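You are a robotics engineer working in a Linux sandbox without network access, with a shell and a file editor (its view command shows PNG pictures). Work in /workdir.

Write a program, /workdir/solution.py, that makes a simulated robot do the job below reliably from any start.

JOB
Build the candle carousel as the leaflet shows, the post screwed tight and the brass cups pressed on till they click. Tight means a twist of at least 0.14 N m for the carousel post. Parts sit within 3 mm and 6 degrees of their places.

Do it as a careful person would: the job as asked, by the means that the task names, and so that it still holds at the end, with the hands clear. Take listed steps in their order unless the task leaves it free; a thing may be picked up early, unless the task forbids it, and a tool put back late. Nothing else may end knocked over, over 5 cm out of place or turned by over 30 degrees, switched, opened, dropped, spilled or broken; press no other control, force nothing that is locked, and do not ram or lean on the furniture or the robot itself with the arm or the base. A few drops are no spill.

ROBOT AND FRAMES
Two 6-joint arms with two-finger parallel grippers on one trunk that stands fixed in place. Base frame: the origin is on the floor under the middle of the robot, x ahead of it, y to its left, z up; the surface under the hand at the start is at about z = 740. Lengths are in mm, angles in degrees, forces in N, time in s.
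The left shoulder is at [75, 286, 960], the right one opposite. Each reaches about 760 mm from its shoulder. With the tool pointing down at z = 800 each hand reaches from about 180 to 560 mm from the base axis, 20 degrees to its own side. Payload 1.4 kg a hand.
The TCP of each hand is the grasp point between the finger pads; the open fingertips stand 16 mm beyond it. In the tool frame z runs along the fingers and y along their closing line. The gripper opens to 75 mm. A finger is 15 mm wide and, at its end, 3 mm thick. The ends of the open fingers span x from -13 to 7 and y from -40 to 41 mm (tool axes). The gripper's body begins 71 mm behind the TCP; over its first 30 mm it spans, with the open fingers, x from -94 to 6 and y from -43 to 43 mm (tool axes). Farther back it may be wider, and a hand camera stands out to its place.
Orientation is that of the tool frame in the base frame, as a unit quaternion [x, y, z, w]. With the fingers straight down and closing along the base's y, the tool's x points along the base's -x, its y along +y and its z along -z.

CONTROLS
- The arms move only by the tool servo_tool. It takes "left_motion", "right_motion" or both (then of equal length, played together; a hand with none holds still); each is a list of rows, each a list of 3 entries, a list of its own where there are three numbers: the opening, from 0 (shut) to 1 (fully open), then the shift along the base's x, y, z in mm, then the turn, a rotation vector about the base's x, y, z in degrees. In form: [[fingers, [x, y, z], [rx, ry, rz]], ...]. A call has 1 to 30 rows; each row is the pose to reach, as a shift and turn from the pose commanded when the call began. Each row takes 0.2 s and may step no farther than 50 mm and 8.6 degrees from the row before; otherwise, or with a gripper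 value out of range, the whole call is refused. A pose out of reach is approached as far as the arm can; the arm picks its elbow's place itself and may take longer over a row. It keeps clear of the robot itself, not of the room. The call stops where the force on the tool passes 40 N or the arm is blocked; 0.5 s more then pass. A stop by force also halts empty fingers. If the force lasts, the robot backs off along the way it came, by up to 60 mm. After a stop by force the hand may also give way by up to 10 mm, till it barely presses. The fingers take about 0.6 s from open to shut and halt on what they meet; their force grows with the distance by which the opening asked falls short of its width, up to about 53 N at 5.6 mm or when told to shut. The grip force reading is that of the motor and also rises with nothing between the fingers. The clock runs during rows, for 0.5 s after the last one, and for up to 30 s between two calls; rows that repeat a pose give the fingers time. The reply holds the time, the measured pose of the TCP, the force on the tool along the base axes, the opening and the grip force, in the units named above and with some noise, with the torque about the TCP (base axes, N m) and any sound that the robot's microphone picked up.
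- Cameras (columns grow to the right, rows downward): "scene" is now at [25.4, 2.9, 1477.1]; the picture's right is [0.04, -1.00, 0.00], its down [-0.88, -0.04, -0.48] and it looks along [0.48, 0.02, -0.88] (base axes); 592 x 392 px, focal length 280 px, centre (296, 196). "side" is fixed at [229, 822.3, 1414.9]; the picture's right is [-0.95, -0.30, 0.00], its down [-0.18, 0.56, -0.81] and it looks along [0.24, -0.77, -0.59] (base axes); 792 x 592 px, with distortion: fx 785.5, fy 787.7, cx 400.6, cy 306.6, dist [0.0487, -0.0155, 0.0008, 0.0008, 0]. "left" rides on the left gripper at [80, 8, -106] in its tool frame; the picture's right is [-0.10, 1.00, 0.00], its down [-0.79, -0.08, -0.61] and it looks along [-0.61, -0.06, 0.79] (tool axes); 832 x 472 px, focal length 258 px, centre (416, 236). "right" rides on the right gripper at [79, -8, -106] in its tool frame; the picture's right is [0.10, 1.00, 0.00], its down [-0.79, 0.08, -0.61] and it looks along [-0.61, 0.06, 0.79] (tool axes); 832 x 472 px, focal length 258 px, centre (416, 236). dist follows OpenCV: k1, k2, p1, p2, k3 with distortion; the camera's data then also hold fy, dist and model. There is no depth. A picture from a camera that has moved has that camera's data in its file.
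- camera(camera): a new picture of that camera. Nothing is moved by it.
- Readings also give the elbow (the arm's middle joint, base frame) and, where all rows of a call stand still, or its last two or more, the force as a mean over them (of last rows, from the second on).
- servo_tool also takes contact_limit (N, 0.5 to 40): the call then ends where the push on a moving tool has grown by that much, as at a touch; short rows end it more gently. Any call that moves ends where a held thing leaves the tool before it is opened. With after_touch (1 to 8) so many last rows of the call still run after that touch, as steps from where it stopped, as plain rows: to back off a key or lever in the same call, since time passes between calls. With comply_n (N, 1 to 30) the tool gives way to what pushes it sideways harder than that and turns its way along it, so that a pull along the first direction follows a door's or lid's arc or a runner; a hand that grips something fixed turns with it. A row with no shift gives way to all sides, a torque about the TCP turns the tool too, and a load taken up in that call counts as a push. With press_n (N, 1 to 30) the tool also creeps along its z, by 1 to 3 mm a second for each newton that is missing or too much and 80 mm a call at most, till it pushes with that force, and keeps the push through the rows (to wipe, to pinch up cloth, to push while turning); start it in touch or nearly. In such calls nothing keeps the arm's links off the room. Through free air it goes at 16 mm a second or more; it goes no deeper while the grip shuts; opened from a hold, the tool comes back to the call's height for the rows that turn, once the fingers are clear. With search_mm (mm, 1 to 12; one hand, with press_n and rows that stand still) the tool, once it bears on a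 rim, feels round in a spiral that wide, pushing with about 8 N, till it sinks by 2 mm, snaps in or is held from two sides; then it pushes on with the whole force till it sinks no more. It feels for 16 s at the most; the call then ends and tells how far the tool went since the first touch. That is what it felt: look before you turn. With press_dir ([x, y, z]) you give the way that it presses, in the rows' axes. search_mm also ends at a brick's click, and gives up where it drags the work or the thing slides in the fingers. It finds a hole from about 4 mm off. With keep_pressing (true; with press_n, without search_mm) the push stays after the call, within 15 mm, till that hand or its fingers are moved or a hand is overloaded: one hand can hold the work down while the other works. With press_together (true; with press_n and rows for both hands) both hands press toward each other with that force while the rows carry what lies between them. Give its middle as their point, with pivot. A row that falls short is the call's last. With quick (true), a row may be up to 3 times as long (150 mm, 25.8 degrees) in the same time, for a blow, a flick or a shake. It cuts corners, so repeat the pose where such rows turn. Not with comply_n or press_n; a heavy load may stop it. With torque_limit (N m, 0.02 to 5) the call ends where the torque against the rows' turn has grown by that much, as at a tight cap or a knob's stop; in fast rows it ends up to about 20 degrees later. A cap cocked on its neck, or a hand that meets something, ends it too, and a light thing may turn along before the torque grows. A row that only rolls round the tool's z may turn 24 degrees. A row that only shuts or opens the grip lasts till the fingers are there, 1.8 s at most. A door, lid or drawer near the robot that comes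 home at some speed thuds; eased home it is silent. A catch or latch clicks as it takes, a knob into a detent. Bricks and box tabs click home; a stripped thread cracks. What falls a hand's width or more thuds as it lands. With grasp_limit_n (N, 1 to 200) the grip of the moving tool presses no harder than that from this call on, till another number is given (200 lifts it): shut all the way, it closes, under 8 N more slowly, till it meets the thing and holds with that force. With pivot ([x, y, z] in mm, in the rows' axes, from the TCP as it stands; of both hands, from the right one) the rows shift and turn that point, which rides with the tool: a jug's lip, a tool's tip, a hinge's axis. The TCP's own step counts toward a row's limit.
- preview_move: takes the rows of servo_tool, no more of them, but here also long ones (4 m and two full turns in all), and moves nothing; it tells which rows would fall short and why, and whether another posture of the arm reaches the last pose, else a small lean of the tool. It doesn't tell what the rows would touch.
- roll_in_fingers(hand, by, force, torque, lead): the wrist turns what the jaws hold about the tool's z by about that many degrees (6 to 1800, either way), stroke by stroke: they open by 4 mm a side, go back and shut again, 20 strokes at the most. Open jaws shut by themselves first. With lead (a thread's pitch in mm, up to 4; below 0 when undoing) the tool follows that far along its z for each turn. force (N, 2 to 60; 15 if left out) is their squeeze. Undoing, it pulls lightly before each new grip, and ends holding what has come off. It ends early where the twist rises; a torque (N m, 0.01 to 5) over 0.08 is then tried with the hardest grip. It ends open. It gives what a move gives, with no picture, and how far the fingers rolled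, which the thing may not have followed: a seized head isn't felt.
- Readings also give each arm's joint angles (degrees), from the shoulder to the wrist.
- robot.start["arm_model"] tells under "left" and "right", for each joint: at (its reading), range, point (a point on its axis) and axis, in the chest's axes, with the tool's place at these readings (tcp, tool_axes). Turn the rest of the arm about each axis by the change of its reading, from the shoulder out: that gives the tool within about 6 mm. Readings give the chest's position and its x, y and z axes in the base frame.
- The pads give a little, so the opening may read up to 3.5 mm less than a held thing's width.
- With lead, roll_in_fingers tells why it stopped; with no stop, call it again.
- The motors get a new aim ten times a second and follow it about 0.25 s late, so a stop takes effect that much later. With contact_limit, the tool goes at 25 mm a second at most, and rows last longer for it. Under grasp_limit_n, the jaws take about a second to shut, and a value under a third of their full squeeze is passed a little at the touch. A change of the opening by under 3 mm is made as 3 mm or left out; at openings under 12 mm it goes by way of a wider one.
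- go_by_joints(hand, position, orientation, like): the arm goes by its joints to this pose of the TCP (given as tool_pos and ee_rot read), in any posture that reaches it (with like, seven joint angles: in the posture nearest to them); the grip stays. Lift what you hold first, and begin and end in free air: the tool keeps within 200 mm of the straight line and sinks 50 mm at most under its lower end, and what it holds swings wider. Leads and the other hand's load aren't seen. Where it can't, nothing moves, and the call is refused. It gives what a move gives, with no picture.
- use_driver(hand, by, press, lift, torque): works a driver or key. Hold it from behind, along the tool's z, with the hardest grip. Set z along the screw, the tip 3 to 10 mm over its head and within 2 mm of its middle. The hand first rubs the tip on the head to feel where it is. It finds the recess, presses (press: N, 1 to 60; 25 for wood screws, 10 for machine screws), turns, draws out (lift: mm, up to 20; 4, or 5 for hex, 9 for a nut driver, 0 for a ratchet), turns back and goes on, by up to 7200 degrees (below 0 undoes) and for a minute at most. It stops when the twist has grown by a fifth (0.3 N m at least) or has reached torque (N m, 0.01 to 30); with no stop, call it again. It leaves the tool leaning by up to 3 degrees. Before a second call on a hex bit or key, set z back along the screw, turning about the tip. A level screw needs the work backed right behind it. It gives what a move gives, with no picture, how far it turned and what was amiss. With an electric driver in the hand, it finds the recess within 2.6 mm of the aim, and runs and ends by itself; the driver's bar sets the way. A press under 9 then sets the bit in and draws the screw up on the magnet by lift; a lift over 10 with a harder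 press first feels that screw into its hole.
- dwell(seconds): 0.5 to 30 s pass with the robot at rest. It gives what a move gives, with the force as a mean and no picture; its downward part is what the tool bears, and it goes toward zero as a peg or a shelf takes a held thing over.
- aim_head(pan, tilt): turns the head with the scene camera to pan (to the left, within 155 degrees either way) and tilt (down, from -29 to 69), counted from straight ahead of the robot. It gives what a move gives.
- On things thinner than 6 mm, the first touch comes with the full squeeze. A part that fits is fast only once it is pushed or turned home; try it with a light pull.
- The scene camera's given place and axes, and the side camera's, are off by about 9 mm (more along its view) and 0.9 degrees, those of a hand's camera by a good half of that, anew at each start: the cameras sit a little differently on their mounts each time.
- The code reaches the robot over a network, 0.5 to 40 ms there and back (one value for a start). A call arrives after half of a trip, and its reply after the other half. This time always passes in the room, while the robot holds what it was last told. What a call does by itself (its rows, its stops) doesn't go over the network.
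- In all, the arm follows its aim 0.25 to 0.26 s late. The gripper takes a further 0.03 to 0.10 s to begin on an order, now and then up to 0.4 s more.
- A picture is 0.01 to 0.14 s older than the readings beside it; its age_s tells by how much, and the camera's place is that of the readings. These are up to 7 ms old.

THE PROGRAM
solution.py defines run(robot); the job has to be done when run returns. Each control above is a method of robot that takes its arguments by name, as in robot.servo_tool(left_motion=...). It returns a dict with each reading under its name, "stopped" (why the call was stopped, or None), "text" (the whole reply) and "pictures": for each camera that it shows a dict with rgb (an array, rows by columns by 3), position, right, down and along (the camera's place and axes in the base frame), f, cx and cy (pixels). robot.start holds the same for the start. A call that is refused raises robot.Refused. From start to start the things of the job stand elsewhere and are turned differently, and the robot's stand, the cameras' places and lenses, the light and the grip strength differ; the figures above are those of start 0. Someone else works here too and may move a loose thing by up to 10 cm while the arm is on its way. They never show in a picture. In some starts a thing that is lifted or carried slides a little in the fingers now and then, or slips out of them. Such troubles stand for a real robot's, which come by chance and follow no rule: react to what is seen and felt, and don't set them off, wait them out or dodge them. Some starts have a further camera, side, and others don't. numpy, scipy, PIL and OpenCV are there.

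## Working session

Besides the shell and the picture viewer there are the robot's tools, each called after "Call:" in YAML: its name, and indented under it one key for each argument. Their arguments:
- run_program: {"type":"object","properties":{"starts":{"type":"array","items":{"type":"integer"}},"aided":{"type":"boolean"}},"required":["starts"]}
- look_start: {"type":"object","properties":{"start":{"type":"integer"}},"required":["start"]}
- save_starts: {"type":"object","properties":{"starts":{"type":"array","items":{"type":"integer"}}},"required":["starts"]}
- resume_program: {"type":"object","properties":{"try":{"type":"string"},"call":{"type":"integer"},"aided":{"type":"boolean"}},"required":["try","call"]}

Start 0 reads:
clock: 0.0
left_tool_pos: [263.2, 74.4, 997.9]
left_ee_rot: [0.001, 1.0, -0.001, 0.002]
left_contact_force: [0.3, -0.5, 0.4]
left_moment: [0.01, 0.0, -0.03]
left_gripper_width: 75.1
left_gripper_force: 0.0
left_joint angles: [42.5, 13.7, 0.0, 85.1, 81.0, 90.1, 42.4]
left_elbow: [121.2, 243.7, 1215.9]
right_tool_pos: [340.8, -199.9, 961.9]
right_ee_rot: [0.0, 1.0, -0.001, 0.0]
right_contact_force: [-0.3, 0.3, 0.0]
right_moment: [-0.04, 0.02, 0.0]
right_gripper_width: 75.1
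right_gripper_force: 0.0
right_joint angles: [17.2, 15.0, 0.0, 91.7, 73.4, 90.1, 17.2]
right_elbow: [144.0, -274.0, 1215.0]
chest position: [0.1, 0.0, 959.8]
chest axes: [[1.0, 0.0, 0.0], [0.0, 1.0, 0.0], [0.0, 0.0, 1.0]]
head pan, tilt: [2.3, 61.1]
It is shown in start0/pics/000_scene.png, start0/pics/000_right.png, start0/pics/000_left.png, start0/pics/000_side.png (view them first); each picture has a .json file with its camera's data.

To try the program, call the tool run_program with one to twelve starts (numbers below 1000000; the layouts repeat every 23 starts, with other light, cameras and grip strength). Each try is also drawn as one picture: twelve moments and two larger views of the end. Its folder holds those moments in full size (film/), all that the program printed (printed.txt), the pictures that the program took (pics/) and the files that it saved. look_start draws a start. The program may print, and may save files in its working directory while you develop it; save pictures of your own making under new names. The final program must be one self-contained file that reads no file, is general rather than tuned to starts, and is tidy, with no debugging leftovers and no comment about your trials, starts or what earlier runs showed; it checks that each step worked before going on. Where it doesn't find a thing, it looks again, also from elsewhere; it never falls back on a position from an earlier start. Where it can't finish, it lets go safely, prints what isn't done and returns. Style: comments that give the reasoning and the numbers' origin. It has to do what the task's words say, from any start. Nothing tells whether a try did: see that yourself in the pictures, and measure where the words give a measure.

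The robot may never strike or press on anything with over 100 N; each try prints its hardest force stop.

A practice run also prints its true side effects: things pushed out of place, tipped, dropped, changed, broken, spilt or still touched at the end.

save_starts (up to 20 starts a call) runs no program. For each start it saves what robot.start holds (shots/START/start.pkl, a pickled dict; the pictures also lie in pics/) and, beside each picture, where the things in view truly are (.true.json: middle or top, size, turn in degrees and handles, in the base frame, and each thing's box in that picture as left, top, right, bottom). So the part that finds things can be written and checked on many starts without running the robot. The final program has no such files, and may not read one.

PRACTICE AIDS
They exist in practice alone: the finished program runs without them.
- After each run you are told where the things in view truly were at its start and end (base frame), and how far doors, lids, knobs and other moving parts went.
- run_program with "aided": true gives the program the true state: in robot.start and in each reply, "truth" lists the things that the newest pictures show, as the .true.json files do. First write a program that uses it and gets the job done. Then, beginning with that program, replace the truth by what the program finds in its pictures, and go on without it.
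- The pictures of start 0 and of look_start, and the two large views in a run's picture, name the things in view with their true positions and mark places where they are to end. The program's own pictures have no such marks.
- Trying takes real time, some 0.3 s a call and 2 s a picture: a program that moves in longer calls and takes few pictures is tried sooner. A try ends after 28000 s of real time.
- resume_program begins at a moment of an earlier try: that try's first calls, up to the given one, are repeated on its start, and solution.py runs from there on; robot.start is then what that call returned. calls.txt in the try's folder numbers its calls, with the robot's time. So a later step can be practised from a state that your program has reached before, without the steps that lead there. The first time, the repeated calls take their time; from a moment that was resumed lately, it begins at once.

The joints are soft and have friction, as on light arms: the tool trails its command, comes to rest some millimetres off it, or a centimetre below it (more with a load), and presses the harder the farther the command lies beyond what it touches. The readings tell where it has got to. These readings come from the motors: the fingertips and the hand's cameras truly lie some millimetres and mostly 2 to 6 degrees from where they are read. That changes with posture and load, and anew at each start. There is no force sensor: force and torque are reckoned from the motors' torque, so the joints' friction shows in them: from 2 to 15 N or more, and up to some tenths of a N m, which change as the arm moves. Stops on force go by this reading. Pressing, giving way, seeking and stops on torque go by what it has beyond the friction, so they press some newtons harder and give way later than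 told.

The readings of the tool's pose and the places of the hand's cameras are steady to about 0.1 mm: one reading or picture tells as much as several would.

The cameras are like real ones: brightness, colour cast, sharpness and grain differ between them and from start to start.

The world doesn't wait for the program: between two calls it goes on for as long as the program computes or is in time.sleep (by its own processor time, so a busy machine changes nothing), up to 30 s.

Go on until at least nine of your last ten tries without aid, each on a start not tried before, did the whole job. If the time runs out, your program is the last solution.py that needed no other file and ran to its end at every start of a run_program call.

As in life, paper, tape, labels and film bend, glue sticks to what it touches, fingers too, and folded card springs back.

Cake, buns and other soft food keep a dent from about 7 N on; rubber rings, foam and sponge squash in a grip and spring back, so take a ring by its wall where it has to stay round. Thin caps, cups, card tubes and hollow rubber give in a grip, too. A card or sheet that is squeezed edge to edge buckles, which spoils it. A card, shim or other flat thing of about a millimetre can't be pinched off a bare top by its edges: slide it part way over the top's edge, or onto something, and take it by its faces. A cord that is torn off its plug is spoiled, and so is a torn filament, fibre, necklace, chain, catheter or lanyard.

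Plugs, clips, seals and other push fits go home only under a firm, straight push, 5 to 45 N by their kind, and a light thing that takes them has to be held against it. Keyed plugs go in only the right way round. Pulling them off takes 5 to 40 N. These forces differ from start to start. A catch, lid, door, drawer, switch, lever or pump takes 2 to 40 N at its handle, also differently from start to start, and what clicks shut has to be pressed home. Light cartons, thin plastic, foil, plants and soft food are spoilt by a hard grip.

```bash
cd /workdir; ls -laR . | head -100; nproc; free -g; python3 -c "import cv2, scipy, numpy; print(cv2.__version__, scipy.__version__, numpy.__version__)"
```

```text
.:
total 16
drwxr-xr-x  4 agent agent 4096 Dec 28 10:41 .
drwxr-xr-x 22 root  root  4096 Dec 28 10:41 ..
drwxr-xr-x  2 agent agent 4096 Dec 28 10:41 pics
drwxr-xr-x  3 agent agent 4096 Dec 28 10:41 start0

./pics:
total 8
drwxr-xr-x 2 agent agent 4096 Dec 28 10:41 .
drwxr-xr-x 4 agent agent 4096 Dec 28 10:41 ..

./start0:
total 12
drwxr-xr-x 3 agent agent 4096 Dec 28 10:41 .
drwxr-xr-x 4 agent agent 4096 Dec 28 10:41 ..
drwxr-xr-x 2 agent agent 4096 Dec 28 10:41 pics

./start0/pics:
total 2112
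drwxr-xr-x 2 agent agent   4096 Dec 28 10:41 .
drwxr-xr-x 3 agent agent   4096 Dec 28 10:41 ..
-rw-r--r-- 1 agent agent    196 Jan  1  1970 000_left.json
-rw-r--r-- 1 agent agent 542839 Jan  1  1970 000_left.png
-rw-r--r-- 1 agent agent    198 Jan  1  1970 000_right.json
-rw-r--r-- 1 agent agent 627005 Jan  1  1970 000_right.png
-rw-r--r-- 1 agent agent    193 Jan  1  1970 000_scene.json
-rw-r--r-- 1 agent agent 292979 Jan  1  1970 000_scene.png
-rw-r--r-- 1 agent agent    274 Jan  1  1970 000_side.json
-rw-r--r-- 1 agent agent 664473 Jan  1  1970 000_side.png
2
               total        used        free      shared  buff/cache   available
Mem:               3           0           3           0           0           3
Swap:              0           0           0
4.12.0 1.16.1 2.3.5
```

View /workdir/start0/pics/000_scene.png

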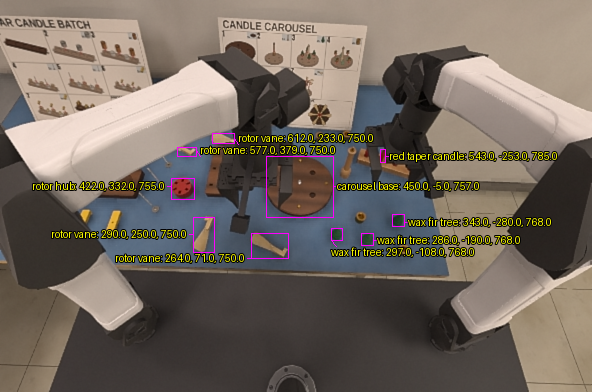

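View /workdir/start0/pics/000_right.png

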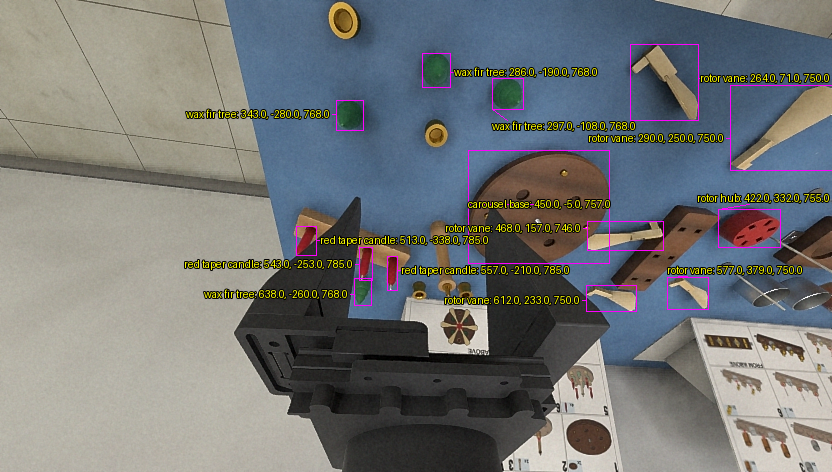

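View /workdir/start0/pics/000_left.png

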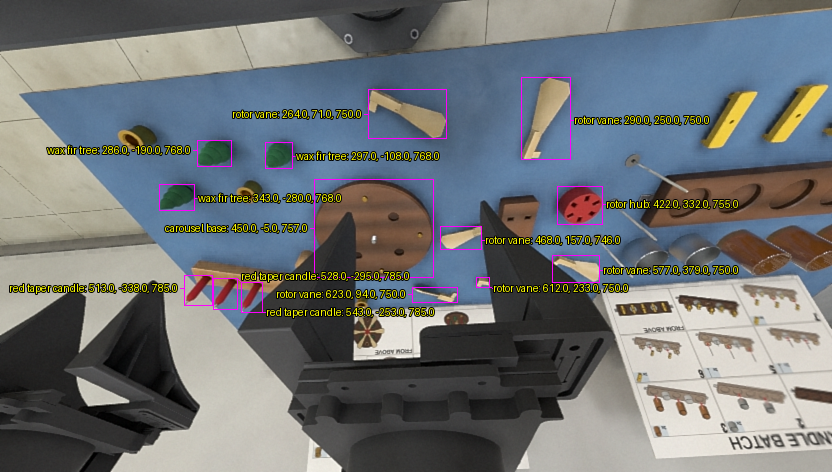

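View /workdir/start0/pics/000_side.png

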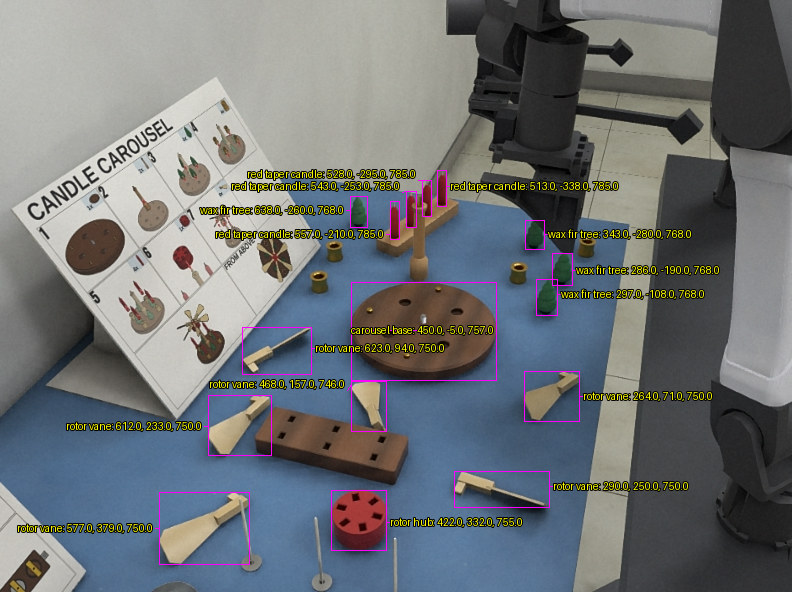

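Call:
save_starts:
  starts: [0,1,2,3,4,5,6,7,8,9,10,11,12,13,14,15,16,17,18,19]

```text
shots/0: start.pkl, pics/000_scene.true.json, pics/000_right.true.json, pics/000_left.true.json, pics/000_side.true.json
shots/1: start.pkl, pics/000_scene.true.json, pics/000_right.true.json, pics/000_left.true.json, pics/000_side.true.json
shots/2: start.pkl, pics/000_scene.true.json, pics/000_right.true.json, pics/000_left.true.json, pics/000_side.true.json
shots/3: start.pkl, pics/000_scene.true.json, pics/000_right.true.json, pics/000_left.true.json, pics/000_side.true.json
shots/4: start.pkl, pics/000_scene.true.json, pics/000_right.true.json, pics/000_left.true.json, pics/000_side.true.json
shots/5: start.pkl, pics/000_scene.true.json, pics/000_right.true.json, pics/000_left.true.json, pics/000_side.true.json
shots/6: start.pkl, pics/000_scene.true.json, pics/000_right.true.json, pics/000_left.true.json, pics/000_side.true.json
shots/7: start.pkl, pics/000_scene.true.json, pics/000_right.true.json, pics/000_left.true.json, pics/000_side.true.json
shots/8: start.pkl, pics/000_scene.true.json, pics/000_right.true.json, pics/000_left.true.json, pics/000_side.true.json
shots/9: start.pkl, pics/000_scene.true.json, pics/000_right.true.json, pics/000_left.true.json, pics/000_side.true.json
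shots/10: start.pkl, pics/000_scene.true.json, pics/000_right.true.json, pics/000_left.true.json, pics/000_side.true.json
shots/11: start.pkl, pics/000_scene.true.json, pics/000_right.true.json, pics/000_left.true.json, pics/000_side.true.json
shots/12: start.pkl, pics/000_scene.true.json, pics/000_right.true.json, pics/000_left.true.json, pics/000_side.true.json
shots/13: start.pkl, pics/000_scene.true.json, pics/000_right.true.json, pics/000_left.true.json, pics/000_side.true.json
shots/14: start.pkl, pics/000_scene.true.json, pics/000_right.true.json, pics/000_left.true.json, pics/000_side.true.json
shots/15: start.pkl, pics/000_scene.true.json, pics/000_right.true.json, pics/000_left.true.json, pics/000_side.true.json
shots/16: start.pkl, pics/000_scene.true.json, pics/000_right.true.json, pics/000_left.true.json, pics/000_side.true.json
shots/17: start.pkl, pics/000_scene.true.json, pics/000_right.true.json, pics/000_left.true.json, pics/000_side.true.json
shots/18: start.pkl, pics/000_scene.true.json, pics/000_right.true.json, pics/000_left.true.json, pics/000_side.true.json
shots/19: start.pkl, pics/000_scene.true.json, pics/000_right.true.json, pics/000_left.true.json, pics/000_side.true.json
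```

```bash
cd /workdir; cat start0/pics/*.json
```

```text
{"position": [182.7, 82.3, 1103.4], "right": [0.0992, 0.9951, -0.0011], "down": [0.7829, -0.0774, 0.6173], "along": [0.6141, -0.062, -0.7868], "f": 257.8, "cx": 416.0, "cy": 236.0, "age_s": 0.128}{"position": [261.1, -206.5, 1068.2], "right": [-0.0968, 0.9953, -0.0035], "down": [0.7858, 0.0785, 0.6134], "along": [0.6108, 0.0566, -0.7897], "f": 257.8, "cx": 416.0, "cy": 236.0, "age_s": 0.128}{"position": [25.4, 2.9, 1477.1], "right": [0.0401, -0.9992, 0.0], "down": [-0.8751, -0.0351, -0.4826], "along": [0.4822, 0.0194, -0.8758], "f": 279.7, "cx": 296.0, "cy": 196.0, "age_s": 0.101}{"position": [229.0, 822.3, 1414.9], "right": [-0.954, -0.2998, 0.0], "down": [-0.1756, 0.5589, -0.8104], "along": [0.2429, -0.7732, -0.5858], "f": 785.5, "cx": 400.6, "cy": 306.6, "fy": 787.7, "dist": [0.0487, -0.0155, 0.0008, 0.0008, 0], "model": "radial", "age_s": 0.125}
```

Call:
save_starts:
  starts: [20,21,22]

```text
shots/20: start.pkl, pics/000_scene.true.json, pics/000_right.true.json, pics/000_left.true.json, pics/000_side.true.json
shots/21: start.pkl, pics/000_scene.true.json, pics/000_right.true.json, pics/000_left.true.json, pics/000_side.true.json
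shots/22: start.pkl, pics/000_scene.true.json, pics/000_right.true.json, pics/000_left.true.json, pics/000_side.true.json
```

```bash
cd /workdir; ls shots/0 shots/0/pics shots/1/pics; python3 -c "
import json,pickle
for c in ['side','scene','left','right']:
    d=json.load(open(f'shots/0/pics/000_{c}.true.json'))
    print(c,type(d))
    if isinstance(d,dict):
        for k,v in d.items():
            if isinstance(v,list):
                for t in v: print(t)
            else: print(k,v)
    else:
        for t in d: print(t)
    break
s=pickle.load(open('shots/0/start.pkl','rb'))
for k,v in s.items():
    if k!='pictures': print(k,':',v)
print({k:{a:(b if a!='rgb' else b.shape) for a,b in v.items()} for k,v in s['pictures'].items()})
"
```

```text
shots/0:
pics
start.pkl

shots/0/pics:
000_left.json
000_left.png
000_left.true.json
000_right.json
000_right.png
000_right.true.json
000_scene.json
000_scene.png
000_scene.true.json
000_side.json
000_side.png
000_side.true.json

shots/1/pics:
000_left.json
000_left.png
000_left.true.json
000_right.json
000_right.png
000_right.true.json
000_scene.json
000_scene.png
000_scene.true.json
000_side.json
000_side.png
000_side.true.json
side <class 'dict'>
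time_s 0.0
{'name': 'carousel base', 'centre': [450.0, -5.0, 757.0], 'size': [200.0, 200.0, 34.0], 'yaw': -90.0, 'tilt': 0, 'foot_top_z': [740.0, 774.0], 'box': [351, 282, 496, 380]}
{'name': 'red taper candle', 'centre': [557.0, -210.0, 785.0], 'size': [14.0, 14.0, 78.0], 'yaw': -109.0, 'tilt': 0, 'foot_top_z': [746.0, 824.0], 'box': [390, 201, 399, 239]}
{'name': 'wax fir tree', 'centre': [638.0, -260.0, 768.0], 'size': [29.0, 29.0, 56.0], 'yaw': -90.0, 'tilt': 0, 'foot_top_z': [740.0, 796.0], 'box': [350, 196, 367, 227]}
{'name': 'red taper candle', 'centre': [543.0, -253.0, 785.0], 'size': [14.0, 14.0, 78.0], 'yaw': -109.0, 'tilt': 0, 'foot_top_z': [746.0, 824.0], 'box': [406, 191, 416, 227]}
{'name': 'wax fir tree', 'centre': [297.0, -108.0, 768.0], 'size': [29.0, 29.0, 56.0], 'yaw': -113.0, 'tilt': 0, 'foot_top_z': [740.0, 796.0], 'box': [536, 279, 557, 315]}
{'name': 'red taper candle', 'centre': [528.0, -295.0, 785.0], 'size': [14.0, 14.0, 78.0], 'yaw': -109.0, 'tilt': 0, 'foot_top_z': [746.0, 824.0], 'box': [422, 180, 431, 216]}
{'name': 'wax fir tree', 'centre': [343.0, -280.0, 768.0], 'size': [29.0, 29.0, 56.0], 'yaw': -18.0, 'tilt': 0, 'foot_top_z': [740.0, 796.0], 'box': [525, 220, 544, 249]}
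{'name': 'red taper candle', 'centre': [513.0, -338.0, 785.0], 'size': [14.0, 14.0, 78.0], 'yaw': -109.0, 'tilt': 0, 'foot_top_z': [746.0, 824.0], 'box': [437, 170, 446, 206]}
{'name': 'wax fir tree', 'centre': [286.0, -190.0, 768.0], 'size': [29.0, 29.0, 56.0], 'yaw': 25.0, 'tilt': 0, 'foot_top_z': [740.0, 796.0], 'box': [552, 253, 572, 285]}
{'name': 'rotor hub', 'centre': [422.0, 332.0, 755.0], 'size': [56.0, 56.0, 31.0], 'yaw': -119.0, 'tilt': 0, 'foot_top_z': [740.0, 771.0], 'box': [331, 490, 386, 550]}
{'name': 'rotor vane', 'centre': [468.0, 157.0, 746.0], 'size': [100.0, 34.0, 30.0], 'yaw': -61.0, 'tilt': 32, 'foot_top_z': [717.0, 776.0], 'box': [351, 381, 386, 431]}
{'name': 'rotor vane', 'centre': [612.0, 233.0, 750.0], 'size': [100.0, 34.0, 30.0], 'yaw': 79.0, 'tilt': 80, 'foot_top_z': [726.0, 775.0], 'box': [208, 395, 271, 455]}
{'name': 'rotor vane', 'centre': [264.0, 71.0, 750.0], 'size': [100.0, 34.0, 30.0], 'yaw': 62.0, 'tilt': 80, 'foot_top_z': [726.0, 775.0], 'box': [524, 371, 579, 421]}
{'name': 'rotor vane', 'centre': [290.0, 250.0, 750.0], 'size': [100.0, 34.0, 30.0], 'yaw': 170.0, 'tilt': 80, 'foot_top_z': [726.0, 775.0], 'box': [454, 471, 549, 507]}
{'name': 'rotor vane', 'centre': [623.0, 94.0, 750.0], 'size': [100.0, 34.0, 30.0], 'yaw': -125.0, 'tilt': 80, 'foot_top_z': [726.0, 775.0], 'box': [242, 327, 311, 374]}
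{'name': 'rotor vane', 'centre': [577.0, 379.0, 750.0], 'size': [100.0, 34.0, 30.0], 'yaw': 65.0, 'tilt': 80, 'foot_top_z': [726.0, 775.0], 'box': [159, 492, 249, 564]}
stopped : None
text : clock: 0.0
left_tool_pos: [263.2, 74.4, 997.9]
left_ee_rot: [0.001, 1.0, -0.001, 0.002]
left_contact_force: [0.3, -0.5, 0.4]
left_moment: [0.01, 0.0, -0.03]
left_gripper_width: 75.1
left_gripper_force: 0.0
left_joint angles: [42.5, 13.7, 0.0, 85.1, 81.0, 90.1, 42.4]
left_elbow: [121.2, 243.7, 1215.9]
right_tool_pos: [340.8, -199.9, 961.9]
right_ee_rot: [0.0, 1.0, -0.001, 0.0]
right_contact_force: [-0.3, 0.3, 0.0]
right_moment: [-0.04, 0.02, 0.0]
right_gripper_width: 75.1
right_gripper_force: 0.0
right_joint angles: [17.2, 15.0, 0.0, 91.7, 73.4, 90.1, 17.2]
right_elbow: [144.0, -274.0, 1215.0]
chest position: [0.1, 0.0, 959.8]
chest axes: [[1.0, 0.0, 0.0], [0.0, 1.0, 0.0], [0.0, 0.0, 1.0]]
head pan, tilt: [2.3, 61.1]
clock : 0.0
left_tool_pos : [263.2, 74.4, 997.9]
left_ee_rot : [0.001, 1.0, -0.001, 0.002]
left_contact_force : [0.3, -0.5, 0.4]
left_moment : [0.01, 0.0, -0.03]
left_gripper_width : 75.1
left_gripper_force : 0.0
left_joint angles : [42.5, 13.7, 0.0, 85.1, 81.0, 90.1, 42.4]
left_elbow : [121.2, 243.7, 1215.9]
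right_tool_pos : [340.8, -199.9, 961.9]
right_ee_rot : [0.0, 1.0, -0.001, 0.0]
right_contact_force : [-0.3, 0.3, 0.0]
right_moment : [-0.04, 0.02, 0.0]
right_gripper_width : 75.1
right_gripper_force : 0.0
right_joint angles : [17.2, 15.0, 0.0, 91.7, 73.4, 90.1, 17.2]
right_elbow : [144.0, -274.0, 1215.0]
chest position : [0.1, 0.0, 959.8]
chest axes : [[1.0, 0.0, 0.0], [0.0, 1.0, 0.0], [0.0, 0.0, 1.0]]
head pan, tilt : [2.3, 61.1]
arm_model : {'left': {'at': [42.46, 13.73, 0.0, 85.09, 80.98, 90.11, 42.36], 'range': [[-148.0, 173.0], [-88.0, 118.0], [0.0, 0.0], [2.0, 175.0], [-88.0, 88.0], [2.0, 178.0], [-118.0, 118.0]], 'point': [[60.0, 300.0, -40.9], [74.7, 286.5, 0.0], [74.7, 286.5, 0.0], [121.0, 244.2, 256.5], [306.4, 74.5, 278.2], [335.7, 47.7, 204.3], [306.7, 74.3, 168.9]], 'axis': [[0.0, 0.0, -1.0], [0.6751, 0.7378, 0.0], [0.0, 0.0, 0.0], [0.6751, 0.7378, 0.0], [0.6751, 0.7378, 0.0], [0.7378, -0.675, 0.0035], [-0.0038, 0.001, 1.0]], 'slides': [False, False, False, False, False, False, False], 'tcp': [263.2, 74.3, 37.7], 'tool_axes': [[-1.0, 0.0018, -0.0038], [0.0018, 1.0, -0.001], [0.0038, -0.001, -1.0]]}, 'right': {'at': [17.2, 14.96, 0.0, 91.74, 73.36, 90.13, 17.24], 'range': [[-148.0, 173.0], [-88.0, 118.0], [0.0, 0.0], [2.0, 175.0], [-88.0, 88.0], [2.0, 178.0], [-118.0, 118.0]], 'point': [[60.0, -300.0, -40.9], [79.1, -294.1, 0.0], [79.1, -294.1, 0.0], [144.2, -273.9, 255.1], [384.9, -199.4, 242.1], [422.5, -187.8, 168.1], [384.8, -199.6, 132.8]], 'axis': [[0.0, 0.0, 1.0], [-0.2956, 0.9553, 0.0], [0.0, 0.0, 0.0], [-0.2956, 0.9553, 0.0], [-0.2956, 0.9553, 0.0], [-0.9553, -0.2956, 0.001], [-0.0003, -0.0025, -1.0]], 'slides': [False, False, False, False, False, False, False], 'tcp': [340.7, -199.9, 1.8], 'tool_axes': [[-1.0, 0.0008, 0.0003], [0.0008, 1.0, -0.0025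], [-0.0003, -0.0025, -1.0]]}}
{'scene': {'position': array([  25.4,    2.9, 1477.1]), 'right': array([ 0.0401, -0.9992,  0.    ]), 'down': array([-0.8751, -0.0351, -0.4826]), 'along': array([ 0.4822,  0.0194, -0.8758]), 'f': 279.7, 'cx': 296.0, 'cy': 196.0, 'age_s': 0.101, 'rgb': (392, 592, 3)}, 'right': {'position': array([ 261.1, -206.5, 1068.2]), 'right': array([-0.0968,  0.9953, -0.0035]), 'down': array([0.7858, 0.0785, 0.6134]), 'along': array([ 0.6108,  0.0566, -0.7897]), 'f': 257.8, 'cx': 416.0, 'cy': 236.0, 'age_s': 0.128, 'rgb': (472, 832, 3)}, 'left': {'position': array([ 182.7,   82.3, 1103.4]), 'right': array([ 0.0992,  0.9951, -0.0011]), 'down': array([ 0.7829, -0.0774,  0.6173]), 'along': array([ 0.6141, -0.062 , -0.7868]), 'f': 257.8, 'cx': 416.0, 'cy': 236.0, 'age_s': 0.128, 'rgb': (472, 832, 3)}, 'side': {'position': array([ 229. ,  822.3, 1414.9]), 'right': array([-0.954 , -0.2998,  0.    ]), 'down': array([-0.1756,  0.5589, -0.8104]), 'along': array([ 0.2429, -0.7732, -0.5858]), 'f': 785.5, 'cx': 400.6, 'cy': 306.6, 'fy': 787.7, 'dist': array([ 0.0487, -0.0155,  0.0008,  0.0008,  0.    ]), 'model': 'radial', 'age_s': 0.125, 'rgb': (592, 792, 3)}}
```

```bash
cd /workdir; mkdir -p v; python3 -c "
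import cv2,numpy as np
for c in ['scene','side']:
  for k in range(2):
    ims=[cv2.imread(f'shots/{i}/pics/000_{c}.png') for i in range(k*12,min(23,k*12+12))]
    while len(ims)<12: ims.append(ims[0]*0)
    ims=[cv2.resize(im,(592,int(592*im.shape[0]/im.shape[1]))) for im in ims]
    cv2.imwrite(f'v/{c}{k}.png',np.vstack([np.hstack(ims[r*3:r*3+3]) for r in range(4)]))
im=cv2.imread('shots/0/pics/000_side.png')
cv2.imwrite('v/a.png',cv2.resize(im[60:430,0:330],None,fx=4,fy=4,interpolation=cv2.INTER_CUBIC))
"
```

```text
(no output)
```

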